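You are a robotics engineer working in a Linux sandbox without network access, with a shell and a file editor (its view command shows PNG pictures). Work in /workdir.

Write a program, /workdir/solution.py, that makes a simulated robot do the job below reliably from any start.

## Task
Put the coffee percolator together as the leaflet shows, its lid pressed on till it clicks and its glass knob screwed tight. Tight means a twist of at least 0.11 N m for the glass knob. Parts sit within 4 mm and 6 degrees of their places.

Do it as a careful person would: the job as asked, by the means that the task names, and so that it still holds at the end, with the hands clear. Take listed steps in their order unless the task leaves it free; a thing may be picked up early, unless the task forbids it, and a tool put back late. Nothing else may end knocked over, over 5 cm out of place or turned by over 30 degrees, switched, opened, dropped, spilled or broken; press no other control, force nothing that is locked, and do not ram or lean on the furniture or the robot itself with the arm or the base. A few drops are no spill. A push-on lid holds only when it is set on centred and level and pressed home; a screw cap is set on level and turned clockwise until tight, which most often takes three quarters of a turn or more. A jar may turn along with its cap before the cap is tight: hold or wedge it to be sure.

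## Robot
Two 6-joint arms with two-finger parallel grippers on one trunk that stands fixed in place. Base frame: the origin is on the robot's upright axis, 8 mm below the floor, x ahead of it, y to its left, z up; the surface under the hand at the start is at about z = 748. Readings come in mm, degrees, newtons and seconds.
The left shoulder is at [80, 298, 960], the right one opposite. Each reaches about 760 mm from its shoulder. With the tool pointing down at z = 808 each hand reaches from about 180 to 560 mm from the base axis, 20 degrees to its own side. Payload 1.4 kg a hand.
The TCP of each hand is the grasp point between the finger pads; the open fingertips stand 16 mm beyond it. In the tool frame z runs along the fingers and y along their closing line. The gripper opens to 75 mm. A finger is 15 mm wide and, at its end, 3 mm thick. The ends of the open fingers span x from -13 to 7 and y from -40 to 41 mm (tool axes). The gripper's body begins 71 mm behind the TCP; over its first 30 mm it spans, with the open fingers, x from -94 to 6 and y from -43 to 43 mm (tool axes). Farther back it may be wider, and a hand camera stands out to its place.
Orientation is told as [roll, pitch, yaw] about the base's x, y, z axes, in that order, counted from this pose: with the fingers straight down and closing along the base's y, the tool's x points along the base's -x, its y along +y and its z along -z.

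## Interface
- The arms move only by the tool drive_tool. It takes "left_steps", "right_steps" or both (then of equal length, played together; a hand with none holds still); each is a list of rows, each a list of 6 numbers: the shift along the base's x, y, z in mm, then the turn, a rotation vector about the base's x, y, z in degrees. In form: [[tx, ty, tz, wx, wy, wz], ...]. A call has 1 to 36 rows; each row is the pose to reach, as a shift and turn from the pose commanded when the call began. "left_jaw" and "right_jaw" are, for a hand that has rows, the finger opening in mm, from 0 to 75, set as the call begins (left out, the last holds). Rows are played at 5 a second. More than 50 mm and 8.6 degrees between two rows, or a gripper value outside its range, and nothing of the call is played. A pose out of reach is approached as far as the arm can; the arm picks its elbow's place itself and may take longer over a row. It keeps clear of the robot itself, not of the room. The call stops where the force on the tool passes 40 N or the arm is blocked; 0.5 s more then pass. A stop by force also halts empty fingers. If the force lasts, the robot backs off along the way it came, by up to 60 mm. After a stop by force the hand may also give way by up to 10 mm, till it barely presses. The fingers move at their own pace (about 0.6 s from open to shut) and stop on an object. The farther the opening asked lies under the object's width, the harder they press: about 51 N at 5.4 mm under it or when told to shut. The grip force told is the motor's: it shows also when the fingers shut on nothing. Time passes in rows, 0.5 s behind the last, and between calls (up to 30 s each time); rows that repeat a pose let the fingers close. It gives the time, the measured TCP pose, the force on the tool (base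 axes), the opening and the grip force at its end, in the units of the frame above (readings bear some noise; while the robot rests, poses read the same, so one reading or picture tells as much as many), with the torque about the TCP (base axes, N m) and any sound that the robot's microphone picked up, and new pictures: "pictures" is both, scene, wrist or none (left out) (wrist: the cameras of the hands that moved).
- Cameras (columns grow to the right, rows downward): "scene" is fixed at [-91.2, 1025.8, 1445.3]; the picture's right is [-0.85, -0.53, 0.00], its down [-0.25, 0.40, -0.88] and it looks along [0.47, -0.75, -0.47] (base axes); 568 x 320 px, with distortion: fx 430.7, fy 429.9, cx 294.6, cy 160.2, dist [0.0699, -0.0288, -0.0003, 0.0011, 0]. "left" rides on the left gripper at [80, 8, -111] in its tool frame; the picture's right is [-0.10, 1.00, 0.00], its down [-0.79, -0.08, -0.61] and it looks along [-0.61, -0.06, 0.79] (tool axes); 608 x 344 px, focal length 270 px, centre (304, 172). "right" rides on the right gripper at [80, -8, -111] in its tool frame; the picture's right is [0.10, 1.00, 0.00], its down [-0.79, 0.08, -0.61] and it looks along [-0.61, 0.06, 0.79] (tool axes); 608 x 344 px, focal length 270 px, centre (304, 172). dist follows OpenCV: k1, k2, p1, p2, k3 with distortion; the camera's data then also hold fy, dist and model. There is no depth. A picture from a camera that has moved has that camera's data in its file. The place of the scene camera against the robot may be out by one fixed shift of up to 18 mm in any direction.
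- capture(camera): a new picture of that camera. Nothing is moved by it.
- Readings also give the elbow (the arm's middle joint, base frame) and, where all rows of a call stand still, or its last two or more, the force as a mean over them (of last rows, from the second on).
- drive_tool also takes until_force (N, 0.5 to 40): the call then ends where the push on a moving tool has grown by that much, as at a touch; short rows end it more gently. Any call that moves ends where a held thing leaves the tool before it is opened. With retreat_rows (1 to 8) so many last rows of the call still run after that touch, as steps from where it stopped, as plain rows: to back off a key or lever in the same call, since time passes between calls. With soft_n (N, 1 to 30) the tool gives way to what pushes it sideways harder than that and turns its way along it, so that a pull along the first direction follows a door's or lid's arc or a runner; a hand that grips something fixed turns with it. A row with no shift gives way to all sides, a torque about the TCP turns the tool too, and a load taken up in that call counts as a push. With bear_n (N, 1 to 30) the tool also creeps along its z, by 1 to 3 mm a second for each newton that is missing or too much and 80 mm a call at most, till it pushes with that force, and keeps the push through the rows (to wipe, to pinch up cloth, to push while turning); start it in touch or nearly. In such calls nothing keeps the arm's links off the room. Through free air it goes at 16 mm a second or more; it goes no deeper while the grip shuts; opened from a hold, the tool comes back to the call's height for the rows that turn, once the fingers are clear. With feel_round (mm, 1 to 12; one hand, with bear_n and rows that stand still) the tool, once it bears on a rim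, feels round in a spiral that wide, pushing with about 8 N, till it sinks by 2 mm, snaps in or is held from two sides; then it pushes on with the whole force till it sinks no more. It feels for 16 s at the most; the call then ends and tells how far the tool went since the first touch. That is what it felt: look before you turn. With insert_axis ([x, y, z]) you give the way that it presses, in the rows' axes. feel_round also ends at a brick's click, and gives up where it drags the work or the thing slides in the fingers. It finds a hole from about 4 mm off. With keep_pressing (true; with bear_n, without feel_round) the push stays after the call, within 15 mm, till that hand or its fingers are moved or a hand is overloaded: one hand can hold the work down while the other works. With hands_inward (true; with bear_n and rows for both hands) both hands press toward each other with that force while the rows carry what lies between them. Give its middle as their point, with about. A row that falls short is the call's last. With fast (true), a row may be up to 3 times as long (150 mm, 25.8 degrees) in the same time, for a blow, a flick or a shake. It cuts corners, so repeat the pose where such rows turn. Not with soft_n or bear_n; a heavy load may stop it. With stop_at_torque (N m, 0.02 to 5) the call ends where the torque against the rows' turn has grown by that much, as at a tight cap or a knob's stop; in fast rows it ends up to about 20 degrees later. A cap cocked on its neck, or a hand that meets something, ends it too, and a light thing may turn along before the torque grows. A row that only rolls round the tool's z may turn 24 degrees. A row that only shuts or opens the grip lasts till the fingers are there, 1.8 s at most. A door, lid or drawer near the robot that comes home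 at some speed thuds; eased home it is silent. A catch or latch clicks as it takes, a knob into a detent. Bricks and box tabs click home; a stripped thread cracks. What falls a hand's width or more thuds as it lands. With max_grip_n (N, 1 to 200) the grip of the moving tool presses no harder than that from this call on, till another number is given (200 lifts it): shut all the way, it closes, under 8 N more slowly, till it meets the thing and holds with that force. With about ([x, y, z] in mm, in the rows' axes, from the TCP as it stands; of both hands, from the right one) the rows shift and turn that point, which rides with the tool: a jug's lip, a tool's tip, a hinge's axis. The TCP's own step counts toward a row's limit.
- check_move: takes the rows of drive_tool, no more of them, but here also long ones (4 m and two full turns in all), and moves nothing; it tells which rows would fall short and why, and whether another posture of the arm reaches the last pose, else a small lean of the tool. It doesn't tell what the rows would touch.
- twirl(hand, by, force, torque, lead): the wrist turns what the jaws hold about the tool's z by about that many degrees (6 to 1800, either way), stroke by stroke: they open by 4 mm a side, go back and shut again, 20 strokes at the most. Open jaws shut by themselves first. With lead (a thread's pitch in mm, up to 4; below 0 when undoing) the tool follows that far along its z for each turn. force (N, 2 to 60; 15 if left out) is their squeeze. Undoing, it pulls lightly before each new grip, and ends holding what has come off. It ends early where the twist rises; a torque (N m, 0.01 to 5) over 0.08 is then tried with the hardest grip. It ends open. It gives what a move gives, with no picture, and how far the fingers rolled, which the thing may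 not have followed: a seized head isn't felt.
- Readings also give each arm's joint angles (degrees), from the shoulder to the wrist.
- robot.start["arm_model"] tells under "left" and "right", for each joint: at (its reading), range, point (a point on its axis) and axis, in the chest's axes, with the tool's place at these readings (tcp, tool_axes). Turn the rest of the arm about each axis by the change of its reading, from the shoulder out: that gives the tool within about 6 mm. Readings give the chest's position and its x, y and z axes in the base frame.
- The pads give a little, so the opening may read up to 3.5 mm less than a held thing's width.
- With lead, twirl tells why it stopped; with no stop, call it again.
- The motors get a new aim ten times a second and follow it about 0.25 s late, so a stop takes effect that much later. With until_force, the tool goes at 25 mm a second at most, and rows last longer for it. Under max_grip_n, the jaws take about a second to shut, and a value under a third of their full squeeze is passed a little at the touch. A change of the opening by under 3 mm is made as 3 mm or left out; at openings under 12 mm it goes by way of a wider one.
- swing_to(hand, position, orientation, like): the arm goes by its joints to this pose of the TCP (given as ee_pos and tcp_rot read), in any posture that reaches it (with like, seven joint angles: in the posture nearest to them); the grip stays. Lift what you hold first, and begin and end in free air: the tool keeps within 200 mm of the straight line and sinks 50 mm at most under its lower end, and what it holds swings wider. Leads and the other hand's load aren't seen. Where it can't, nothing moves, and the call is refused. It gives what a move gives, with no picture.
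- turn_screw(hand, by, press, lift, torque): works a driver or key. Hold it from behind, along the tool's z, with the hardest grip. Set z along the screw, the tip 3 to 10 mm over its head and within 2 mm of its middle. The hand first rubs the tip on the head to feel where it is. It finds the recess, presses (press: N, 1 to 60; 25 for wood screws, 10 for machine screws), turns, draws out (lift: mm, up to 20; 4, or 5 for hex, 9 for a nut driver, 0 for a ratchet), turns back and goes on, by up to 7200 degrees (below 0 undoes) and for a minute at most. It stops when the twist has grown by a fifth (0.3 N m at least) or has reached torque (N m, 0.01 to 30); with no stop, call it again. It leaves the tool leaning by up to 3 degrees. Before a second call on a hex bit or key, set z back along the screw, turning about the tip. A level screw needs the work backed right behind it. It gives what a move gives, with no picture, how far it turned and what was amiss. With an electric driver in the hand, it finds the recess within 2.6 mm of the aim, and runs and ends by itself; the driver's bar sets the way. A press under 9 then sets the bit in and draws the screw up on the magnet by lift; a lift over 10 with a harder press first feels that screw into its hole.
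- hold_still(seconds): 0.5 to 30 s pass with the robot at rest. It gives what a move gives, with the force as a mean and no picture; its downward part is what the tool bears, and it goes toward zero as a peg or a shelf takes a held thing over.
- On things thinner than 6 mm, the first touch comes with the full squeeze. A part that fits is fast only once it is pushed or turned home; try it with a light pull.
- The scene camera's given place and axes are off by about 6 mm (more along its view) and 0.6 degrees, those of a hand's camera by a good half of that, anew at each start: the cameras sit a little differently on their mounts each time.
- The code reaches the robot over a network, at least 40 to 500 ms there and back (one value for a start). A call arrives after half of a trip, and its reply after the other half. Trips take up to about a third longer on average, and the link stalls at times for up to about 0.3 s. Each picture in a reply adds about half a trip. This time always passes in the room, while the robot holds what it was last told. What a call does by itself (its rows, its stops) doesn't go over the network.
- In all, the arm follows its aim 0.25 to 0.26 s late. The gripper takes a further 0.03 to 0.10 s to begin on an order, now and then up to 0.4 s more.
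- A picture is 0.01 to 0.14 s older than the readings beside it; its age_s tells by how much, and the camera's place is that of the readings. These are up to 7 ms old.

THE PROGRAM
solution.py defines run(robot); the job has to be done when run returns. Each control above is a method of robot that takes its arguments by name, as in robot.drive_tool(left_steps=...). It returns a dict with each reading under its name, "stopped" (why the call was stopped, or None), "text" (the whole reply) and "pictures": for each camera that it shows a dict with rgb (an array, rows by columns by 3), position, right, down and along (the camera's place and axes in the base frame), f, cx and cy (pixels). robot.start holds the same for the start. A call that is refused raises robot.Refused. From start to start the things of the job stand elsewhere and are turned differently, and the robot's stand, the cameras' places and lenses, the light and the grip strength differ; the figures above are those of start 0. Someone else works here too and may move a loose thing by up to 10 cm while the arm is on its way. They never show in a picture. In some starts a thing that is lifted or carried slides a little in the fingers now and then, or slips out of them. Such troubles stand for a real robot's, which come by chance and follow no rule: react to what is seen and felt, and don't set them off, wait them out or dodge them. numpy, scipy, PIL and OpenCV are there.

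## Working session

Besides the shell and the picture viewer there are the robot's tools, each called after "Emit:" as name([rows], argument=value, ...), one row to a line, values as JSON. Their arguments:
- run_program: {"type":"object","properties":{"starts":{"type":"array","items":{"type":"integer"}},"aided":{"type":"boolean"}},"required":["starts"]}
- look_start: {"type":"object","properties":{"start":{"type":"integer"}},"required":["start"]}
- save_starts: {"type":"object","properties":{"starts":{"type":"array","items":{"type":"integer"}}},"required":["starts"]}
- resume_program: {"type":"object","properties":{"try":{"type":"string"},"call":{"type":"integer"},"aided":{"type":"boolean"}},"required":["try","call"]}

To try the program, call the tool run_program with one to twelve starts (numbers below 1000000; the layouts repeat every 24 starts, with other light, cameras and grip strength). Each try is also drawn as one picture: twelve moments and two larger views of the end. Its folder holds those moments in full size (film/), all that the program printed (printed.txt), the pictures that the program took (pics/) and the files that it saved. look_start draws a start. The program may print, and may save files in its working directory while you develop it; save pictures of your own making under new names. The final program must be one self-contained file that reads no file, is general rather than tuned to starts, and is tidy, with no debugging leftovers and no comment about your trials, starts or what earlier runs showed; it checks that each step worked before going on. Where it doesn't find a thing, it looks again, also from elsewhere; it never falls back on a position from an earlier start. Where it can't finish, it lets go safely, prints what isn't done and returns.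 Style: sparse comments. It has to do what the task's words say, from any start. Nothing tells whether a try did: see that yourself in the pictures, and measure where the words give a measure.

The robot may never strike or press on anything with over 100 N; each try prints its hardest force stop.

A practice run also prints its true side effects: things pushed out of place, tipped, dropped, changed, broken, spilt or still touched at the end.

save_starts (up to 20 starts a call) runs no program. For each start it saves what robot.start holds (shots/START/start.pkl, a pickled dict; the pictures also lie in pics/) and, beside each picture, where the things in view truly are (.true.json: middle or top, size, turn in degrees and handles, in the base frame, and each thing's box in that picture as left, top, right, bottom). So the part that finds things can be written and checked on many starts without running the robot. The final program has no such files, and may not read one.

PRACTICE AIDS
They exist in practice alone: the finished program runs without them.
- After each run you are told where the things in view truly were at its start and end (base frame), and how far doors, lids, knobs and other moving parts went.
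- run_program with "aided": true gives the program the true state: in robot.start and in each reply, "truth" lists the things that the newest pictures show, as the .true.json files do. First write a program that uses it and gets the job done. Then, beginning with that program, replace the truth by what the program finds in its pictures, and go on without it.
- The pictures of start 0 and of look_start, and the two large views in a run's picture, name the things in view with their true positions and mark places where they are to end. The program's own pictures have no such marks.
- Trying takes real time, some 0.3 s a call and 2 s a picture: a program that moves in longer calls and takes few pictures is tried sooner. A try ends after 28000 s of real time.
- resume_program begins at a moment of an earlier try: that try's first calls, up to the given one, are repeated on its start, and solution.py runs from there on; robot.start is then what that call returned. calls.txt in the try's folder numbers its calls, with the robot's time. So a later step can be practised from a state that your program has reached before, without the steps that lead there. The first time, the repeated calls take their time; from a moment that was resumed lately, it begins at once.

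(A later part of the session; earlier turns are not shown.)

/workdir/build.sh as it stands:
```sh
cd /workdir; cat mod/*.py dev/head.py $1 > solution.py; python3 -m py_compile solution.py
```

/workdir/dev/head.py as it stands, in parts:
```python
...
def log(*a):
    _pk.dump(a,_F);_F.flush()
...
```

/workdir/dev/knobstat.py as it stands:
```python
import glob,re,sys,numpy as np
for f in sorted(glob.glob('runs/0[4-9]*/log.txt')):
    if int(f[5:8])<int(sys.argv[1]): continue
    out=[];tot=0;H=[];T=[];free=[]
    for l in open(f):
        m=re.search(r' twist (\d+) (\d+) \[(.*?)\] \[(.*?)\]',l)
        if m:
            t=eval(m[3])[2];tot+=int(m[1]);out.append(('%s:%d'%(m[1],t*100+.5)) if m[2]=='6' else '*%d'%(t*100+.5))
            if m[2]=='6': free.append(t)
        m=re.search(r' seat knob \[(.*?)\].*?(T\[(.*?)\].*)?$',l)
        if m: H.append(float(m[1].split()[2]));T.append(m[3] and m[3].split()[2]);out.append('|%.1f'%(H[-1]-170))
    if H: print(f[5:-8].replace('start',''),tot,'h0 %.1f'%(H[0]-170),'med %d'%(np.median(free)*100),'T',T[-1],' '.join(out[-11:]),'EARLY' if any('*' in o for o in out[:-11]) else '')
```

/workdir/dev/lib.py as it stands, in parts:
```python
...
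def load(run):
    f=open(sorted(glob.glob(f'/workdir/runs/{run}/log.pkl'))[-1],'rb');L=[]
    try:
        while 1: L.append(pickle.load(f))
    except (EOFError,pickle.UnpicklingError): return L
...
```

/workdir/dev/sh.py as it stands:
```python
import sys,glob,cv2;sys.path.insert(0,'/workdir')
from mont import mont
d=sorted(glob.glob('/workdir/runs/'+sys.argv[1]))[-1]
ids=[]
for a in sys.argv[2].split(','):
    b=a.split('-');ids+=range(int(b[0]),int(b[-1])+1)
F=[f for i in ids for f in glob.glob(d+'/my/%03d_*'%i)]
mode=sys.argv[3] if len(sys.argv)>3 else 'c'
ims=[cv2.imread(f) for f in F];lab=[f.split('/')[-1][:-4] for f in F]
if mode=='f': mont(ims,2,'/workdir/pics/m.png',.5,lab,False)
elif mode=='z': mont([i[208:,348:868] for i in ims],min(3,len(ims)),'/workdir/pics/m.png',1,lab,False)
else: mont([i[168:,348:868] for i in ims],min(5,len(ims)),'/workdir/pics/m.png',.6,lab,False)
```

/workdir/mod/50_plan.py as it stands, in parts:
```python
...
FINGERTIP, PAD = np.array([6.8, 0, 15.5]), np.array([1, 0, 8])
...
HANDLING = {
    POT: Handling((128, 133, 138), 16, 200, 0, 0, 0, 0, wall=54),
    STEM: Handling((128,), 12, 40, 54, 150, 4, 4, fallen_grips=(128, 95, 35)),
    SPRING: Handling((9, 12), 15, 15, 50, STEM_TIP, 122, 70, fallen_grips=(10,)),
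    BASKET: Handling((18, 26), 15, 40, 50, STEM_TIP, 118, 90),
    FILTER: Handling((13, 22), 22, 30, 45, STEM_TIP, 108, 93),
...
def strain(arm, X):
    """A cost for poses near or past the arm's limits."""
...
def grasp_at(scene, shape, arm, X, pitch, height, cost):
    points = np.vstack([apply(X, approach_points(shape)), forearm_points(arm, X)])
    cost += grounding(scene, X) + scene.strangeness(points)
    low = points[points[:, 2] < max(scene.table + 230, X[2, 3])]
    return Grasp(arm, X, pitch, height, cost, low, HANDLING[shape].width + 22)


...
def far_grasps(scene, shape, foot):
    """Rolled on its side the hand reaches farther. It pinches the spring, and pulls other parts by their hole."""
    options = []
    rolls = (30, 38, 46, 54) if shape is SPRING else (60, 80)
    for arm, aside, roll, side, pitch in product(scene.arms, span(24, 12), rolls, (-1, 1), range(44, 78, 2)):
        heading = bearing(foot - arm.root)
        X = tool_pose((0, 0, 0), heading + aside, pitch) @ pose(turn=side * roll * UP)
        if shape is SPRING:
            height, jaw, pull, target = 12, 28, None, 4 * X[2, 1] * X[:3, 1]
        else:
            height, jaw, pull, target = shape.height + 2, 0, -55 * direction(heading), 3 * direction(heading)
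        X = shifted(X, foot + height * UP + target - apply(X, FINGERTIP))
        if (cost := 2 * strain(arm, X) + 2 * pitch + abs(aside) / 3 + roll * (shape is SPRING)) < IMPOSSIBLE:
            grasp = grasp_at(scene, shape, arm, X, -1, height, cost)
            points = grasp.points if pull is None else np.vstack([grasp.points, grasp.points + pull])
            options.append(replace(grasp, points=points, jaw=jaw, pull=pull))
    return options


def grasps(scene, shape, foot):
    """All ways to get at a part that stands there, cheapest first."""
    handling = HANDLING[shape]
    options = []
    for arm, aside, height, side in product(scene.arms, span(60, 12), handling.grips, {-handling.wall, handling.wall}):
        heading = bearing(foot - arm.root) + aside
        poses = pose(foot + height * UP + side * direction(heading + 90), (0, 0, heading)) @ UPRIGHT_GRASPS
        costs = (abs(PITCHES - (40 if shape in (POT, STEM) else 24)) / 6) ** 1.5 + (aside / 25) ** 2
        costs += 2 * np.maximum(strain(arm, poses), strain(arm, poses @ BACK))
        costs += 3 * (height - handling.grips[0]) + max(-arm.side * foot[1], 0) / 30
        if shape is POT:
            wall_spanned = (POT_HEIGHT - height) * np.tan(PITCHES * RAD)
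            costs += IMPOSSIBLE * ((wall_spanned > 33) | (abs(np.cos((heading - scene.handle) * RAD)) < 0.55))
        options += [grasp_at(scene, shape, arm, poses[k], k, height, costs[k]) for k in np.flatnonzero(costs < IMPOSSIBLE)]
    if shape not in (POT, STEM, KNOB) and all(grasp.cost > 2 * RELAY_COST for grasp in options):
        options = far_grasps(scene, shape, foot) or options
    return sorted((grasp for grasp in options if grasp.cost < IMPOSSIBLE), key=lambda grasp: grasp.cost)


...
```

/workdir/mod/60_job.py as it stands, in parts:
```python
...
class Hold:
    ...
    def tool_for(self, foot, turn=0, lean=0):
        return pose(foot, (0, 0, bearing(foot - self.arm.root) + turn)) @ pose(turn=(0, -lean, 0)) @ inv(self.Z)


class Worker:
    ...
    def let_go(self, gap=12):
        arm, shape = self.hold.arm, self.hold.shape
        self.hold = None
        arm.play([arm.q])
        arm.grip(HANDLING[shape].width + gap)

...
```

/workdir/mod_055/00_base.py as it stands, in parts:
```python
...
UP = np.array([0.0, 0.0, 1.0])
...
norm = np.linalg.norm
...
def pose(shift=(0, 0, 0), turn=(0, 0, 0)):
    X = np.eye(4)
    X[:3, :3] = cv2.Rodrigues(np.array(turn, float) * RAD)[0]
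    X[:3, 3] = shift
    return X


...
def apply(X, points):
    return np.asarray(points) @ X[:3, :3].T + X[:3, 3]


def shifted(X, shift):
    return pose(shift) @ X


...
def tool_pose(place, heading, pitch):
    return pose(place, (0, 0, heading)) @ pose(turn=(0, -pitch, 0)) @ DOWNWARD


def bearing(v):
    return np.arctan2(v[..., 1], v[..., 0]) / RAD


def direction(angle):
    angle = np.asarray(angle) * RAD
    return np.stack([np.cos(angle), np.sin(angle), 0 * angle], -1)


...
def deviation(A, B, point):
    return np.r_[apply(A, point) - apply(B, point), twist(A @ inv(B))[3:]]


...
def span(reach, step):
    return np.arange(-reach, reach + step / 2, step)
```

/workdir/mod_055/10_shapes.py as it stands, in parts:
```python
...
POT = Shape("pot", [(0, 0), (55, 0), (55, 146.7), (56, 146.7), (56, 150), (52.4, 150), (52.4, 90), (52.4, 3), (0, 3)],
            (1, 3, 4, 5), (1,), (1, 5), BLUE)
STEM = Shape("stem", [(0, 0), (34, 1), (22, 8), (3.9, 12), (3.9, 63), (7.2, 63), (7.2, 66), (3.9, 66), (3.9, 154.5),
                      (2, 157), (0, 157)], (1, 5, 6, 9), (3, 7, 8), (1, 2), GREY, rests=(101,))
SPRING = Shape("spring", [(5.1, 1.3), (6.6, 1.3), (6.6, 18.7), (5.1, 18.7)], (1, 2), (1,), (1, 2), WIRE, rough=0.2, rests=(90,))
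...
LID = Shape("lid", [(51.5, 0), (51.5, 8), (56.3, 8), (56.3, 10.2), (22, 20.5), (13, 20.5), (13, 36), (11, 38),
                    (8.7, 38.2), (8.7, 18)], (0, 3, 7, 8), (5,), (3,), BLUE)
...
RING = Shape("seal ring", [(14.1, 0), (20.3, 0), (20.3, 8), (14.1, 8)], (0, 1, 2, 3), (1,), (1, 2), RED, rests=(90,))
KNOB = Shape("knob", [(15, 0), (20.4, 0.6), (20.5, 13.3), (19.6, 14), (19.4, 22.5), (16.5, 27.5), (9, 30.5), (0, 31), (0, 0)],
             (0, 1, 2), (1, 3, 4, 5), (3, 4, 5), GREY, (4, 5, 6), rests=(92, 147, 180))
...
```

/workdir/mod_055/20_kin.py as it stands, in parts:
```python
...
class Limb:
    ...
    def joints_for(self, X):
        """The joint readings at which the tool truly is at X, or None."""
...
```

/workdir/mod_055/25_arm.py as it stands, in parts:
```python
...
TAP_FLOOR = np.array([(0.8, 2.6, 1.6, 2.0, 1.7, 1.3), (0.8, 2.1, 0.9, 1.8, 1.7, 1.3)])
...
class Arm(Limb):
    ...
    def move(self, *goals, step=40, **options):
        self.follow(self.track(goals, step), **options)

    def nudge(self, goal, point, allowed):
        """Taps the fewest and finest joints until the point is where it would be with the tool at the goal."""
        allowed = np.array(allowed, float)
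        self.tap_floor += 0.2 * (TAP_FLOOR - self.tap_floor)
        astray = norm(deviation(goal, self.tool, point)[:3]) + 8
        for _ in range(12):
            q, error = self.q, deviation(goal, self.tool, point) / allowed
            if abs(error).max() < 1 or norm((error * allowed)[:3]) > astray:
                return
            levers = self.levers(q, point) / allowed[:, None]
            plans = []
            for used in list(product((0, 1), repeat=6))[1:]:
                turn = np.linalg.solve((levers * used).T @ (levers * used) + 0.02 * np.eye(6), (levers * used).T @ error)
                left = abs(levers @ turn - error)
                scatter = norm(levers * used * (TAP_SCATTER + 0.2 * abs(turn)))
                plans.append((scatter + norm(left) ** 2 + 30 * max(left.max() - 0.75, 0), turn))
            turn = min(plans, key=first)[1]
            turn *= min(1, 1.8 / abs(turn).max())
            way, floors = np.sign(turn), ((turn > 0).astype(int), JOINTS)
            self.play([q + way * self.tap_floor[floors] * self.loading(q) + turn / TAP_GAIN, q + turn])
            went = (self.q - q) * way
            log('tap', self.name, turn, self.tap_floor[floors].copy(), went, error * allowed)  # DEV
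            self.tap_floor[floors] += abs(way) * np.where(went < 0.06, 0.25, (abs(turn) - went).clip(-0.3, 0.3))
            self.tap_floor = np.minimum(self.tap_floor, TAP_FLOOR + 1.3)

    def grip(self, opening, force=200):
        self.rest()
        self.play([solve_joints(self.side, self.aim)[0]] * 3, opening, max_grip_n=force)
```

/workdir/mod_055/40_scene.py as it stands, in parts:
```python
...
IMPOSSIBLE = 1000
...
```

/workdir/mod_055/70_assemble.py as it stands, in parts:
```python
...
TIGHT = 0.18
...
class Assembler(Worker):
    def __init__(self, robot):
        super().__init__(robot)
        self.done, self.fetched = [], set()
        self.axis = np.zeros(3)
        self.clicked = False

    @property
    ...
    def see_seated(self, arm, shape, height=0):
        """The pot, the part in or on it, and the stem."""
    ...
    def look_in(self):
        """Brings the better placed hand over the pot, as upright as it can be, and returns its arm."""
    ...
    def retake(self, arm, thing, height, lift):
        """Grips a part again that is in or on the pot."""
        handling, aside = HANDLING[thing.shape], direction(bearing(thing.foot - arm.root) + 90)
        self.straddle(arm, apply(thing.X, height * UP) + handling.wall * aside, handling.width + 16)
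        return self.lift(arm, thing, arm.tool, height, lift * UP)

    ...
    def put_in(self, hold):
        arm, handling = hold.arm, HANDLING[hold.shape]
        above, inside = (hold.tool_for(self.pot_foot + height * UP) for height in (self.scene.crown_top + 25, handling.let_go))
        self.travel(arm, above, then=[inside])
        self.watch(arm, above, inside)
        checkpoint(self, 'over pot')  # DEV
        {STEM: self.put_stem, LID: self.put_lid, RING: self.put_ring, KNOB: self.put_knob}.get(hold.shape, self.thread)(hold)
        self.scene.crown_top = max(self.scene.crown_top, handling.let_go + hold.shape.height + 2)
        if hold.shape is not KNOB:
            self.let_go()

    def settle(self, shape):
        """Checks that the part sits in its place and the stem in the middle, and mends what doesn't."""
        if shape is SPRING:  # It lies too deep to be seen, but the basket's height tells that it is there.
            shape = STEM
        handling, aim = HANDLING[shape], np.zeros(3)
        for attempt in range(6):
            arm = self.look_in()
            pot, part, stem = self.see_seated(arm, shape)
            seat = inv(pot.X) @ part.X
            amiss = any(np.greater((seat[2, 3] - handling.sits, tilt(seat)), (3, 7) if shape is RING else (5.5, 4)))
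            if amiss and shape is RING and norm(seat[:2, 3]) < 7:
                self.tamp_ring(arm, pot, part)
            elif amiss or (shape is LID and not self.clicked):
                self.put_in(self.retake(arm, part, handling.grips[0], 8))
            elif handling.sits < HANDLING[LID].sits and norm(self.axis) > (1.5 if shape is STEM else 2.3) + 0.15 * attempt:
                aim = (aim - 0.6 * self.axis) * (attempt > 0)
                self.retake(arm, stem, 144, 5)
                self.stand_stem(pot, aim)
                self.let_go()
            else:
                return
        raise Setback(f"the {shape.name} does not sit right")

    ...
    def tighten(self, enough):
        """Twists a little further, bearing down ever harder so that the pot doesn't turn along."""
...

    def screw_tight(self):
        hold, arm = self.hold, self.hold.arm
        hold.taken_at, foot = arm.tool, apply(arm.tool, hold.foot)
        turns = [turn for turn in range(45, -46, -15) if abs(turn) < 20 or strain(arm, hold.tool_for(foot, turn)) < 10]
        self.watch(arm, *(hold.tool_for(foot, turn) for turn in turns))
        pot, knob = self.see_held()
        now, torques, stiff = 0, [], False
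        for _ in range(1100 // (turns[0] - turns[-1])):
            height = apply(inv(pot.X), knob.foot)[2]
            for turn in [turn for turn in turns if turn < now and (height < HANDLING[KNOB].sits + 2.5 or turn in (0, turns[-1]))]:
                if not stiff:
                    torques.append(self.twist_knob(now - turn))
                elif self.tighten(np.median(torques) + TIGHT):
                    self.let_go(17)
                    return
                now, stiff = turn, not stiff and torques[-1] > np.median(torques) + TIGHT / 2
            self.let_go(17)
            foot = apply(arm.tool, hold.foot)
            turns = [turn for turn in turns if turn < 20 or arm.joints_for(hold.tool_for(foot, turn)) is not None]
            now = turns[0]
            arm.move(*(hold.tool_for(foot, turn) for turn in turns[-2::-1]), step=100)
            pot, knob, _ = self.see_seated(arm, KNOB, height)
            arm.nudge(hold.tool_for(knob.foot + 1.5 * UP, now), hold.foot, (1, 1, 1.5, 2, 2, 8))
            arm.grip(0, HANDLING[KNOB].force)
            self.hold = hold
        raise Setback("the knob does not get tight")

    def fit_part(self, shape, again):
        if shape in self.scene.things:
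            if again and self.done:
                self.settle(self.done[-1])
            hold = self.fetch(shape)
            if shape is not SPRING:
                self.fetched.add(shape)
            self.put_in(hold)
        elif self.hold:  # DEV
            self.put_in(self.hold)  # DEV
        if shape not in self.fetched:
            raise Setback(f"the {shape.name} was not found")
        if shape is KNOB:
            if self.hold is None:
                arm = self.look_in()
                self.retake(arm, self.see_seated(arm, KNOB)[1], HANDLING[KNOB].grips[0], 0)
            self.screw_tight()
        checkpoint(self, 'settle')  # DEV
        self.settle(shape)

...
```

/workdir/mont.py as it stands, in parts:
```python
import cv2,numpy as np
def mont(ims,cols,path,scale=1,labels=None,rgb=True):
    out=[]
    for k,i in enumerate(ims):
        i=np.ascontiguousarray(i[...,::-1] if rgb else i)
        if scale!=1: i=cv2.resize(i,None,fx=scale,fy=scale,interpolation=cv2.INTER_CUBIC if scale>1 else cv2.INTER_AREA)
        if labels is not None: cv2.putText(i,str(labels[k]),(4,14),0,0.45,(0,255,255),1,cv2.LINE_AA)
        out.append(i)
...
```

```bash
cd /workdir && grep -v "find \|fallen?" runs/063_start1125/log.txt | cut -c1-170 | head -40; grep -v "find \|fallen?" runs/063_start515/log.txt | cut -c1-170 | head -50
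```

```text
table 746.9 handle 270 ([587.0, 7.0, 825.0], [750.0, 900.0], 'yaw', -89.0, 'tilt', 0)
== ck 28 pot 46.0
rearrange? pot 794.15 0.3
pot left cost 0.3 pitch 39.0 h 128 t 46.0
#1 pick [(0.83, 408)] [ 0.14 -0.9   3.52] [ 25.83 -23.91 -36.63]
#2 pick [(0.82, 409), (0.79, 370)] [ 0.5  -0.75  3.24] [ 0.78  0.49 -0.64]
 grip 3.6 53.9
 stand 409.69 [450.   80.  760.9] 31.08 3
#3 confirm [(0.81, 405)] [-2.26 -0.82  2.65] ([453.0, 67.0, 825.0], [750.0, 900.0], 'yaw', -56.0, 'tilt', 0)
== ck 43 stem 94.5
stem left cost 1.99 pitch 49.5 h 128 t 94.5
#4 pick [(0.73, 120)] [2.41 3.24 4.25] [ 45.86  -4.55 -28.63]
#5 pick [(0.73, 120), (0.81, 138)] [1.98 2.85 4.4 ] [-1.21 -0.64  0.67]
 grip 6.8 45.5
== ck 54 over pot 121.2
#6#7 held stem [ -0.6   0.2 174.8] t0.3 [(0.86, 108), (0.69, 340), (0.6, 159)] T[ -1.6   2.  174. ] t0 
== ck 68 settle 140.3
#8#9 seat stem [-1.3 -0.9  4.5] t0.0 [(0.8, 137), (0.63, 30)] T[-1.6 -1.   4. ] t0 
 grip 6.7 38.7
#10#11 seat stem [ 0.2 -1.3  4.5] t0.1 [(0.8, 145), (0.61, 30)] T[ 0.4 -1.   4. ] t0 
== ck 94 spring 185.8
rearrange? spring 1230.25 180.96
spring left cost 180.96 pitch 87.0 h 12 t 185.8
#12 pick [(0.74, 52)] [2.19 3.61 3.32] [ 50.7  -10.96 -18.03]
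#13 pick [(0.8, 63)] [1.35 1.39 7.25] [-0.56 -2.38  4.24]
#14 pick [(0.76, 68)] [1.26 1.56 7.74] [ 0.21 -0.48 -0.4 ]
 grip 0.0 38.3
SETBACK the fingers missed the spring
table 748.15 handle 306 ([453.0, 67.0, 825.0], [750.0, 900.0], 'yaw', -56.0, 'tilt', 0)
#15 inspect [0.35 0.31 0.32 0.4  0.38 0.4  0.39] ([730.0, -37.0, 757.0], [747.0, 766.0], 'yaw', -29.0, 'tilt', 90)
== ck 138 spring 279.1
#16#17 seat stem [ 0.4 -1.3  4.5] t0.1 [(0.83, 145), (0.63, 30)] T[ 0.4 -1.   4. ] t0 
stand up spring [1000] ([730.0, -37.0, 757.0], [747.0, 766.0], 'yaw', -29.0, 'tilt', 90)
SETBACK the fallen spring is out of reach
table 748.83 handle 306 ([453.0, 67.0, 825.0], [750.0, 900.0], 'yaw', -56.0, 'tilt', 0)
#18 inspect [0.37 0.34 0.35 0.45 0.43 0.43 0.42] ([730.0, -37.0, 757.0], [747.0, 766.0], 'yaw', -29.0, 'tilt', 90)
== ck 171 spring 354.4
#19#20 seat stem [ 0.3 -1.1  4.7] t0.1 [(0.81, 143), (0.61, 30)] T[ 0.4 -1.   4. ] t0 
stand up spring [1000] ([730.0, -37.0, 757.0], [747.0, 766.0], 'yaw', -29.0, 'tilt', 90)
SETBACK the fallen spring is out of reach
table 747.67 handle 174 ([686.0, 99.0, 823.0], [748.0, 898.0], 'yaw', 171.0, 'tilt', 0)
== ck 28 pot 37.4
rearrange? pot 940.67 3.24
pot left cost 3.24 pitch 52.5 h 128 t 37.4
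#1 pick [(0.76, 417)] [1.08 2.63 4.43] [ 44.19  -0.28 -23.1 ]
#2 pick [(0.76, 417), (0.66, 163)] [1.19 3.41 4.54] [-0.14  1.43  0.59]
 grip 4.6 59.0
 stand 624.92 [600.    90.   761.67] -35.41 1
#3 confirm [(0.8, 427)] [1.12 2.15 3.54] ([589.0, 97.0, 823.0], [748.0, 898.0], 'yaw', 134.0, 'tilt', 0)
== ck 42 stem 76.8
stem left cost 3.56 pitch 54.0 h 128 t 76.8
#4 pick [(0.78, 124)] [-0.18  1.17  3.36] [ 44.56 -17.74 -24.75]
#5 pick [(0.76, 124), (0.75, 134)] [-0.01  1.68  3.72] [0.59 0.75 0.94]
 grip 6.6 49.2
== ck 52 over pot 97.4
#6#7 held stem [ -1.7   0.7 164.8] t1.5 [(0.75, 104), (0.71, 330), (0.75, 146)] T[ -0.2   2.6 162. ] t1 
== ck 72 settle 118.4
#8#9 seat stem [ 1.8 -0.4  4.8] t0.0 [(0.72, 42), (0.84, 26)] T[ 0.8 -0.4  4. ] t0 
 grip 6.6 50.1
#10#11 seat stem [ 0.6 -0.9  4.7] t0.0 [(0.63, 46), (0.86, 26)] T[-0.2 -0.4  4. ] t0 
== ck 104 spring 157.0
rearrange? basket 316.58 0.35
basket left cost 0.35 pitch 27.0 h 18 t 157.0
#12 pick [(0.51, 453)] [0.27 2.2  4.23] [ 24.03  -2.51 -45.07]
#13 pick [(0.52, 453), (0.55, 433)] [0.26 2.26 4.48] [0.47 0.08 1.3 ]
 grip 13.6 36.7
 stand 271.89 [460.   110.   761.67] -41.09 3
#14 confirm [(0.5, 456)] [-0.37  0.56  1.82] ([457.0, 110.0, 768.0], [748.0, 788.0], 'yaw', -153.0, 'tilt', 0)
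rearrange? spring 1265.52 209.82
spring left cost 209.82 pitch 87.0 h 12 t 192.8
#15 pick [(0.59, 52)] [0.11 4.59 5.86] [ 53.58   4.6  -14.15]
  !stopped 128 stopped in row 2 (left hand): the force on the tool passed its limit at 40 N (the readings are from after the stop); the commanded pose is now the measured
SETBACK stopped in row 2 (left hand): the force on the tool passed its limit at 40 N (the readings are from after the stop); the commanded pose is now the measured one
table 747.22 handle 132 ([589.0, 97.0, 823.0], [748.0, 898.0], 'yaw', 134.0, 'tilt', 0)
#16#17 inspect [0.78 0.29 0.29 0.24 0.17 0.27 0.44] ([798.0, 271.0, 758.0], [748.0, 768.0], 'yaw', 68.0, 'tilt', 0)
== ck 159 spring 291.3
#18#19 seat stem [ 0.8 -1.   4.3] t0.0 [(0.62, 44), (0.85, 26)] T[-0.2 -0.4  4. ] t0 
rearrange? spring 1268.21 200.88
spring left cost 200.88 pitch 87.0 h 12 t 302.6
#20 pick [(0.6, 53)] [ 1.53 -0.59  5.47] [ 47.04 -15.69 -23.88]
#21 pick [(0.53, 65)] [3.25 0.54 3.05] [ -4.91  -4.42 -34.87]
#22 pick [(0.53, 69)] [3.03 0.97 3.27] [-12.84  -1.87 -33.24]
#23 pick [(0.51, 66)] [2.78 1.04 2.12] [-11.65  -2.41 -35.59]
#24 pick [(0.56, 69)] [ 2.01 -2.53  5.35] [-24.65  -2.08 -50.14]
 grip 0.0 33.8
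SETBACK the fingers missed the spring
  ! 217 left hand out of reach, approached as far as the arm can: row 1 (row 1: the arm is stretched; short by 24.0 mm and 3.0 degrees)
SETBACK a move was refused (row 1 steps farther than a row can; nothing moved)
table 746.75 handle 132 ([589.0, 97.0, 823.0], [748.0, 898.0], 'yaw', 134.0, 'tilt', 0)
#25#26 inspect [0.79 0.22 0.37 0.26 0.17 0.27 0.37] ([781.0, 274.0, 758.0], [748.0, 768.0], 'yaw', 72.0, 'tilt', 0)
```

```bash
cd /workdir && python3 dev/sh.py 063_start515 29-32 && echo ok
```

```text
ok
```

View /workdir/pics/m.png

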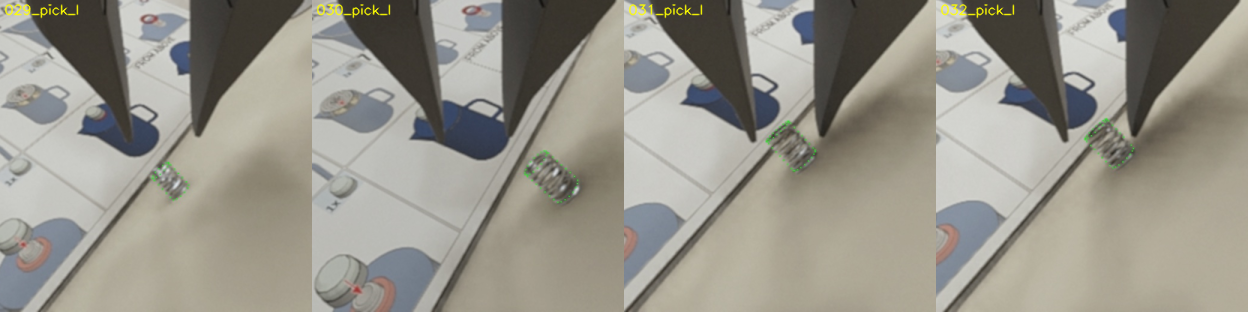

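```bash
cd /workdir && cat mod/20_kin.py && cat > dev/taps.py <<'E'
import pickle,sys,numpy as np
np.set_printoptions(precision=2,suppress=True,linewidth=200)
f=open(sys.argv[1]+'/log.pkl','rb');L=[]
while True:
    try: a=pickle.load(f)
    except EOFError: break
    if a[0]=='view': L.append(('view',a[1],round(a[2]['clock']),a[2][a[1]+'_joint angles'],a[2][a[1]+'_ee_pos']))
    elif a[0]=='tap': L.append(a)
    elif a[0]=='move': L.append(('move',a[1],a[2][-1],a[5]))
for a in L[-int(sys.argv[2]):]:
    if a[0]=='tap': print('tap',a[1],'turn',a[2],'went',a[4],'err',a[5])
    else: print(*a)
E
python3 dev/taps.py runs/063_start1102 42
```

```text
# ---------------------------------------------------------------- the arms' build

JOINT_POINTS = np.array([(60, 0, 919.1), (80, 0, 960), (80, 0, 1224), (325, 0, 1284), (325, 0, 1210), (325, 0, 1210)])
JOINT_AXES = np.array([(0, 0, 1), (0, 1, 0), (0, 1, 0), (0, 1, 0), (-1, 0, 0), (0, 0, -1)], float)
LINKS = [pose(step) for step in np.diff(np.vstack([JOINT_POINTS, (281, 0, 1043.7)]), axis=0)]
UPPER_ARM, FOREARM, FULL_STRETCH = 264.0, np.hypot(245, 60), 511.0
TRUNK_FRONT, TRUNK_TOP = 195.0, 1000.0
JOINT_LOW = np.array([-120, -60, -60, -140, -80, -112])
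JOINT_HIGH = np.array([120, 112, 70, -5, 80, 112])
OVERRUN = 2.8

# A finger in the tool frame, y counted from its pad.
FINGER_EDGE = np.array([(6, 20.64, -45), (6, 14.4, -30), (6, 10.19, -20), (6, 6.18, -10), (6, 4.5, 0), (6, 1.83, 15),
                        (6, 0.67, 16), (6, -0.78, 16), (-5, -0.66, 16), (-13, -0.81, 7), (-27, -0.4, -11),
                        (-42, 0.68, -28)]) - (-0.8, 0, 3.2)
FINGER_PIECES = (np.vstack([FINGER_EDGE[3:11], (-27, 4, -14)]),
                 np.array([(6.8, -0.7, -13), (6.8, 6.2, -13), (-27, -0.4, -14), (-27, 4, -14), (6.8, 28, -59),
                           (6.8, 0, -71), (6.8, 20, -71), (-55, 0, -43), (-55, 14, -58), (-55, 0, -71)]),
                 np.array([(-55, 0, -43), (-95, 0, -54), (-95, 6, -54), (-55, 14, -58), (-55, 14, -71), (-95, 0, -71),
                           (-55, 0, -71), (-95, 6, -71)]))
HAND_PIECES = (grid((-94, 6), (-44, 44), (-101, -70)), grid((-80, -8), (-36, 36), (-200, -101)))
CAMERA_PIECES = (np.array([(x, y, z) for x, z in ((104, -121), (88, -101), (68, -117), (84, -137)) for y in (-21, 21)]),
                 grid((-8, 80), (-14, 14), (-140, -120)))


def hand_pieces(opening):
    return [(piece + (0, opening / 2, 0)) * (1, sign, 1) for piece in FINGER_PIECES for sign in (-1, 1)] + list(HAND_PIECES)


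def chain(side, q, errors=None):
    """The frames of the six joints and of the tool, each with a small error of its own if given."""
    if errors is not None:
        q, errors = q + joint_shift(q, errors[:3]), np.r_[0, 0, 0, errors[3:]]
    X = pose(JOINT_POINTS[0] + (0, 300 * side, 0))
    frames = []
    for i in range(7):
        if errors is not None:
            X = X @ motion(errors[6 * i:6 * i + 6])
        frames.append(X)
        if i < 6:
            X = X @ pose(turn=JOINT_AXES[i] * q[i]) @ LINKS[i]
        if i == 5:
            X = X @ DOWNWARD
    return frames


def joint_shift(q, shift):
    """The turns by which the joints shift the tool. They are limited, so the shift fades as the arm stretches."""
    frames = np.array(chain(0, q))
    axes = np.einsum("nij,nj->ni", frames[:6, :3, :3], JOINT_AXES)
    J = np.c_[np.cross(axes, frames[6, :3, 3] - frames[:6, :3, 3]) * RAD, axes]
    turn = np.linalg.solve(J @ J.T + 1e-6 * np.eye(6), J[:, :3] @ shift)
    return turn / max(abs(turn).max() / 10, 1)


def corner(a, b, opposite):
    return np.arccos(np.clip((a * a + b * b - opposite ** 2) / (2 * a * b), -1, 1))


def solve_joints(side, X):
    """Joint angles of the ideal arm for tool poses, and how far these stretch it."""
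    wrist = X[..., :3, 3] - 44 * X[..., :3, 0] - 166.3 * X[..., :3, 2] - (60, 300 * side, 960)
    q1 = bearing(wrist)
    R = X[..., :3, :3] @ DOWNWARD[:3, :3]
    out, across = (np.einsum("...i,...ij->...j", direction(q1 + turn), R) for turn in (0, 90))
    lean = np.arctan2(out[..., 2], R[..., 2, 2])
    q5 = np.arcsin(np.clip(across[..., 2], -1, 1))
    q6 = -np.arctan2(across[..., 0], across[..., 1])
    r, z = norm(wrist[..., :2], axis=-1) - 20 + 74 * np.sin(lean), wrist[..., 2] + 74 * np.cos(lean)
    stretch = np.hypot(r, z)
    q2 = np.arctan2(r, z) - corner(stretch, UPPER_ARM, FOREARM)
    q3 = np.pi - corner(UPPER_ARM, FOREARM, stretch) - np.arctan2(245, 60)
    return np.stack([q1 * RAD, q2, q3, lean - q2 - q3, q5, q6], -1) / RAD, stretch


def link_error_weights():
    """Inverse covariance of the link errors. Most lies in the wrist, and leaves the TCP right at one posture."""
    sigma = np.tile([0.6, 0.6, 0.6, 0.3, 0.2, 0.2], (7, 1))
    sigma[3, 4], sigma[4, 3], sigma[5, 5], sigma[6, 1], sigma[0, 4] = 2.5, 1.5, 2.0, 2.5, 0.4
    frames = chain(0, [0, 26, 4, -30, 0, 0])
    spread = np.eye(42)
    for i in (3, 4, 5):
        spread[:3, 6 * i + 3:6 * i + 6] = -carry(frames[i], pose(frames[6][:3, 3]))[:3, 3:]
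    spread *= sigma.ravel()
    return inv(spread @ spread.T)


LINK_ERROR_WEIGHTS = link_error_weights()


def camera_pose(picture):
    X = pose(picture["position"])
    X[:3, :3] = Rotation.from_matrix(np.array([picture[k] for k in ("right", "down", "along")]).T).as_matrix()
    return X


class Limb:
    """What is known of one arm's true build."""

    def __init__(self, name, start):
        self.name = name
        self.side = 1 if name == "left" else -1
        self.root = np.array([60.0, 300.0 * self.side, 0.0])
        self.errors = np.zeros(42)
        self.mount = self.told_mount = inv(self.read_pose(start)) @ camera_pose(start["pictures"][name])
        self.table_tint = None

    def read_pose(self, reply):
        X = pose(reply[self.name + "_ee_pos"])
        X[:3, :3] = Rotation.from_euler("xyz", reply[self.name + "_tcp_rot"], degrees=True).as_matrix()
        return X @ DOWNWARD

    def read_joints(self, reply):
        return solve_joints(self.side, self.read_pose(reply))[0]

    def tool_at(self, q):
        return chain(self.side, q, self.errors)[6]

    def joints_for(self, X):
        """The joint readings at which the tool truly is at X, or None."""
        ideal = X
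        for _ in range(16):
            q, stretch = solve_joints(self.side, ideal)
            reached = self.tool_at(q)
            if distance(reached, X) < 0.05:
                break
            ideal = X @ inv(reached) @ chain(self.side, q)[6]
        if stretch > 170 and (q > JOINT_LOW - OVERRUN).all() and (q < JOINT_HIGH + OVERRUN).all():
            return q
        return None


move right [ 11.3   52.84 -52.4  -23.44 -23.86 -46.97] [ 11.27  52.9  -52.49 -23.75 -23.82 -46.66]
view right 741 [11.3, 52.8, 0.0, 37.7, 66.1, 66.2, -46.6] [585.1, -156.7, 946.1]
view left 741 [22.7, 41.2, 0.0, 51.7, 58.9, 62.2, -39.2] [521.7, 49.6, 984.4]
tap right turn [ 0.   -0.25  0.    0.45  0.14  0.  ] went [0.   0.87 0.   0.13 0.1  0.  ] err [-1.69 -0.79  1.67 -0.12  0.2   0.23]
tap right turn [0.   0.38 0.   0.   0.11 0.  ] went [ 0.   -0.05  0.   -0.    0.01  0.  ] err [-0.06 -0.41 -3.51 -0.1   0.47  0.3 ]
tap right turn [0.   0.36 0.   0.   0.18 0.  ] went [ 0.    0.29  0.   -0.    0.27 -0.  ] err [ 0.03 -0.61 -3.41 -0.1   0.47  0.3 ]
move right [ 11.33  54.97 -57.61 -20.36 -23.86 -46.95] [ 11.42  55.46 -59.08 -19.83 -23.89 -46.75]
view right 760 [11.4, 55.5, 0.0, 30.8, 70.3, 66.1, -46.7] [587.3, -154.7, 953.7]
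view left 760 [22.7, 41.2, 0.0, 51.7, 58.9, 62.2, -39.2] [521.7, 49.7, 984.4]
tap right turn [ 0.    0.58  0.    1.15  0.63 -0.92] went [ 0.    1.17 -0.    1.66  0.62  0.9 ] err [-3.9  -3.51 -7.12 -0.17  0.32 -0.08]
tap right turn [ 0.   -0.5   0.   -0.27  0.   -0.9 ] went [ 0.    0.   -0.    0.18 -0.    0.92] err [ 2.18 -0.22  4.73  1.15 -1.75 -0.66]
tap right turn [ 0.   -0.35  0.    0.    0.43  0.74] went [ 0.    0.23 -0.    0.    0.56  0.69] err [-0.08 -1.06  2.87  1.28 -0.84 -1.54]
move right [ 11.32  52.63 -52.25 -23.39 -23.86 -46.97] [ 11.47  52.71 -52.84 -23.15 -23.61 -46.7 ]
view right 778 [11.5, 52.6, 0.0, 37.4, 66.7, 66.4, -46.6] [583.5, -155.8, 948.8]
view left 778 [22.7, 41.2, 0.0, 51.7, 58.9, 62.2, -39.2] [521.7, 49.7, 984.4]
tap right turn [0.   0.27 0.   0.   0.77 0.57] went [ 0.    0.27  0.   -0.    0.85  0.42] err [ 0.08 -2.22 -2.99  0.1   0.19  0.02]
tap right turn [ 0.   -0.21  0.    0.    0.26  0.6 ] went [ 0.   -0.07 -0.    0.    0.08  0.5 ] err [-0.15 -0.56  1.72  0.81 -0.17  0.62]
tap right turn [0.   0.   0.   0.   0.32 0.  ] went [ 0.   -0.    0.   -0.    0.42 -0.  ] err [ 0.29 -1.1   0.22  0.74 -0.32  1.02]
move right [ 11.33  52.52 -51.58 -23.95 -23.86 -46.97] [ 11.36  52.7  -52.06 -23.87 -23.94 -46.81]
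view right 797 [11.4, 52.6, 0.0, 38.2, 66.0, 66.0, -46.8] [584.1, -155.8, 945.7]
view left 797 [22.7, 41.2, 0.0, 51.7, 58.9, 62.2, -39.2] [521.7, 49.7, 984.4]
tap right turn [0.   0.   0.   0.26 0.44 0.  ] went [ 0.   -0.    0.    0.38  0.61  0.  ] err [-0.71 -1.62 -0.54 -0.16  0.13 -0.01]
tap right turn [ 0.    0.    0.    0.    0.   -1.24] went [ 0.    0.   -0.    0.   -0.    1.11] err [ 1.09 -0.7   0.29  0.47 -0.18  0.09]
tap right turn [0.   0.24 0.   0.21 0.3  1.05] went [-0.    0.78 -0.    0.35  0.08  1.02] err [-1.61 -0.74 -2.68  0.64  0.86 -0.87]
tap right turn [ 0.   -0.43  0.    0.   -0.12 -0.15] went [ 0.    0.38  0.   -0.    0.1   0.17] err [ 0.3   0.36  3.96  0.63 -0.55  0.13]
move right [ 11.33  53.51 -53.63 -22.89 -23.85 -46.96] [ 11.43  53.59 -54.03 -22.79 -23.51 -46.67]
view right 816 [11.4, 53.7, 0.0, 35.7, 67.4, 66.5, -46.7] [585.5, -156.0, 946.8]
view left 816 [22.7, 41.2, 0.0, 51.7, 58.9, 62.2, -39.2] [521.7, 49.7, 984.5]
tap right turn [0.   0.21 0.   0.41 0.41 0.  ] went [ 0.    0.16 -0.    0.61  0.34 -0.  ] err [-1.53 -1.69 -2.63  0.19  0.14  0.14]
tap right turn [0.   0.23 0.   0.   0.17 0.37] went [ 0.    0.23 -0.    0.    0.3   0.26] err [-0.33 -0.45 -2.22  0.6  -0.15  0.19]
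tap right turn [0.   0.7  0.   0.62 0.18 0.  ] went [-0.    1.59 -0.    1.5   0.03 -0.  ] err [-2.86 -1.26 -7.28  0.63  0.59  0.41]
tap right turn [0.   0.13 0.   0.4  0.   0.18] went [ 0.    0.91 -0.    1.3   0.    0.23] err [-2.   -0.26 -1.72  0.89 -0.48  0.48]
tap right turn [ 0.    0.39  0.    0.81  0.   -1.32] went [ 0.    2.4  -0.    2.63 -0.    1.46] err [-2.69 -1.5  -4.51  0.8  -0.44  0.58]
tap right turn [ 0.    0.    0.    0.64 -0.01  0.  ] went [-0.   -0.    0.    0.53  0.03 -0.  ] err [-2.88 -0.66 -0.62  1.4  -0.82 -0.67]
tap right turn [ 0.    0.    0.   -0.29  0.    0.  ] went [-0.    0.   -0.   -0.75 -0.   -0.  ] err [ 1.19  0.19  0.16  1.54 -1.65 -0.68]
tap right turn [-0.43  0.89  0.    1.34 -1.63 -1.8 ] went [0.64 0.77 0.   1.54 2.08 1.86] err [-5.37 -1.08 -9.16  1.15  0.26 -0.75]
move right [ 15.61  40.32 -42.46 -33.79   0.67  -2.62] [ 15.54  40.79 -43.03 -33.24   0.55  -2.74]
move left [-33.04  35.48 -24.24 -48.22  14.55  17.25] [-33.07  35.65 -24.41 -47.78  15.38  17.86]
view right 850 [15.5, 40.8, 0.0, 47.0, 56.8, 90.6, -2.7] [579.9, -159.3, 1008.3]
view left 850 [33.1, 35.6, 0.0, 65.7, 42.1, 74.6, -17.9] [490.4, -17.4, 969.4]
move right [-11.11  -8.51  17.39 -16.71   0.88  -2.18] [-10.92  -8.14  17.17 -17.16   0.93  -1.9 ]
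move left [ 11.73  -7.65  16.91 -16.35  -0.45  -1.1 ] [ 11.52  -7.5   16.86 -16.55  -0.17  -1.37]
```

```bash
cd /workdir && cat > /tmp/e.py <<'E'
from dev.ed import sub
sub('50','''    """Rolled on its side the hand reaches farther. It pinches the spring, and pulls other parts by their hole."""
    options = []
    rolls = (30, 38, 46, 54) if shape is SPRING else (60, 80)
    for arm, aside, roll, side, pitch in product(scene.arms, span(24, 12), rolls, (-1, 1), range(44, 78, 2)):
        heading = bearing(foot - arm.root)
        X = tool_pose((0, 0, 0), heading + aside, pitch) @ pose(turn=side * roll * UP)
        if shape is SPRING:
            height, jaw, pull, target = 12, 28, None, 4 * X[2, 1] * X[:3, 1]
        else:
            height, jaw, pull, target = shape.height + 2, 0, -55 * direction(heading), 3 * direction(heading)
        X = shifted(X, foot + height * UP + target - apply(X, FINGERTIP))
        if (cost := 2 * strain(arm, X) + 2 * pitch + abs(aside) / 3 + roll * (shape is SPRING)) < IMPOSSIBLE:
            grasp = grasp_at(scene, shape, arm, X, -1, height, cost)
            points = grasp.points if pull is None else np.vstack([grasp.points, grasp.points + pull])
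            options.append(replace(grasp, points=points, jaw=jaw, pull=pull))
''','''    """Rolled on its side the hand reaches farther, and its shut fingertips can pull a part nearer by the hole."""
    options, height = [], shape.height + 2
    for arm, aside, roll, pitch in product(scene.arms, span(24, 12), (-60, 60, -80, 80), range(44, 78, 2)):
        out = direction(bearing(foot - arm.root))
        X = tool_pose((0, 0, 0), bearing(out) + aside, pitch) @ pose(turn=roll * UP)
        X = shifted(X, foot + height * UP + 3 * out - apply(X, FINGERTIP))
        if (cost := 2 * strain(arm, X) + 2 * pitch + abs(aside) / 3) < IMPOSSIBLE:
            grasp = grasp_at(scene, shape, arm, X, -1, height, cost)
            options.append(replace(grasp, points=np.vstack([grasp.points, grasp.points - 55 * out]), jaw=0, pull=-55 * out))
''')
sub('50','if shape not in (POT, STEM, KNOB) and all','if shape not in (POT, STEM, SPRING, KNOB) and all')
sub('25','''            if abs(error).max() < 1 or norm((error * allowed)[:3]) > astray:
                return
''','''            if abs(error).max() < 1 or norm((error * allowed)[:3]) > astray:
                break
''')
sub('25','''            self.tap_floor = np.minimum(self.tap_floor, TAP_FLOOR + 1.3)
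''','''            self.tap_floor = np.minimum(self.tap_floor, TAP_FLOOR + 1.3)
        if norm(deviation(goal, self.tool, point)[:3]) > 5 and self.joints_for(goal) is not None:
            self.move(goal, step=10, free=False)
''')
sub('25',"point)[:3]) + 8\n","point)[:3]) + 6\n")
sub('70','''        self.clicked = False
''','''        self.clicked = self.tight = False
''')
sub('70','''(3, 7) if shape is RING else (5.5, 4)))
''','''(3, 7) if shape in (RING, KNOB) else (5.5, 4)))
''')
sub('70','''            elif amiss or (shape is LID and not self.clicked):
''','''            elif shape is KNOB and (amiss or not self.tight):
                self.screw_tight(self.retake(arm, part, handling.grips[0], 0))
            elif amiss or (shape is LID and not self.clicked):
''')
sub('70','''    def screw_tight(self):
        hold, arm = self.hold, self.hold.arm
        hold.taken_at''','''    def screw_tight(self, hold):
        """Turns the knob stroke by stroke, until it is felt to be tight in two grips running."""
        arm, self.tight = hold.arm, False
        hold.taken_at''')
sub('70','hold.tool_for(foot, turn)) < 10]','hold.tool_for(foot, turn)) < 4]')
sub('70','''        now, torques, stiff = 0, [], False
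        for _ in range(1100 // (turns[0] - turns[-1])):''','''        now, torques, stiff, felt = 0, [], False, 0
        for _ in range(1200 // (turns[0] - turns[-1])):''')
sub('70','''                elif self.tighten(np.median(torques) + TIGHT):
                    self.let_go(17)
                    return
                now, stiff = turn, not stiff and torques[-1] > np.median(torques) + TIGHT / 2
            self.let_go(17)
''','''                elif self.tighten(np.median(torques) + TIGHT):
                    felt += 1
                    break
                now, stiff, felt = turn, not stiff and torques[-1] > np.median(torques) + TIGHT / 2, 0
            self.let_go(17)
            if felt == 2:
                self.tight = True
                return
''')
sub('70','''            now = turns[0]
            arm.move(*(hold.tool_for(foot, turn) for turn in turns[-2::-1]), step=100)
''','''            arm.move(*(hold.tool_for(foot, turn) for turn in turns[::-1] if turn > now or turn == turns[0]), step=100)
            now = turns[0]
''')
sub('70','''        if hold.shape is not KNOB:
            self.let_go()
''','''        if hold.shape is KNOB:
            self.screw_tight(hold)
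        else:
            self.let_go()
''')
sub('70','''        if shape is KNOB:
            if self.hold is None:
                arm = self.look_in()
                self.retake(arm, self.see_seated(arm, KNOB)[1], HANDLING[KNOB].grips[0], 0)
            self.screw_tight()
''','')
E
python3 -c "exec(open('/tmp/e.py').read())" && sh build.sh && grep -n "def screw_tight" -A40 mod/70*; python3 dev/knobstat.py 0 | grep -E '\|[-0-9.]+ \*' | head
```

```text
277:    def screw_tight(self, hold):
278-        """Turns the knob stroke by stroke, until it is felt to be tight in two grips running."""
279-        arm, self.tight = hold.arm, False
280-        hold.taken_at, foot = arm.tool, apply(arm.tool, hold.foot)
281-        turns = [turn for turn in range(45, -46, -15) if abs(turn) < 20 or strain(arm, hold.tool_for(foot, turn)) < 4]
282-        self.watch(arm, *(hold.tool_for(foot, turn) for turn in turns))
283-        pot, knob = self.see_held()
284-        now, torques, stiff, felt = 0, [], False, 0
285-        for _ in range(1200 // (turns[0] - turns[-1])):
286-            height = apply(inv(pot.X), knob.foot)[2]
287-            for turn in [turn for turn in turns if turn < now and (height < HANDLING[KNOB].sits + 2.5 or turn in (0, turns[-1]))]:
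288-                if not stiff:
289-                    torques.append(self.twist_knob(now - turn))
290-                elif self.tighten(np.median(torques) + TIGHT):
291-                    felt += 1
292-                    break
293-                now, stiff, felt = turn, not stiff and torques[-1] > np.median(torques) + TIGHT / 2, 0
294-            self.let_go(17)
295-            if felt == 2:
296-                self.tight = True
297-                return
298-            foot = apply(arm.tool, hold.foot)
299-            turns = [turn for turn in turns if turn < 20 or arm.joints_for(hold.tool_for(foot, turn)) is not None]
300-            arm.move(*(hold.tool_for(foot, turn) for turn in turns[::-1] if turn > now or turn == turns[0]), step=100)
301-            now = turns[0]
302-            pot, knob, _ = self.see_seated(arm, KNOB, height)
303-            arm.nudge(hold.tool_for(knob.foot + 1.5 * UP, now), hold.foot, (1, 1, 1.5, 2, 2, 8))
304-            arm.grip(0, HANDLING[KNOB].force)
305-            self.hold = hold
306-        raise Setback("the knob does not get tight")
307-
308-    def fit_part(self, shape, again):
309-        if shape in self.scene.things:
310-            if again and self.done:
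311-                self.settle(self.done[-1])
312-            hold = self.fetch(shape)
313-            if shape is not SPRING:
314-                self.fetched.add(shape)
315-            self.put_in(hold)
316-        elif self.hold:  # DEV
317-            self.put_in(self.hold)  # DEV
046_255 741 h0 5.5 med 7 T 170. 15:9 15:3 |-1.1 15:8 15:10 15:9 15:7 15:23 |-1.7 *32 |0.6 
```

```bash
cd /workdir && cat > /tmp/e.py <<'E'
from dev.ed import sub
sub('70','''        self.clicked = self.tight = False
''','''        self.clicked = self.tight = False
        self.torques = []
''')
sub('70','now, torques, stiff, felt = 0, [], False, 0','now, torques, stiff, felt = 0, self.torques, False, 0')
E
python3 -c "exec(open('/tmp/e.py').read())" && sh build.sh
```

```text
(no output)
```

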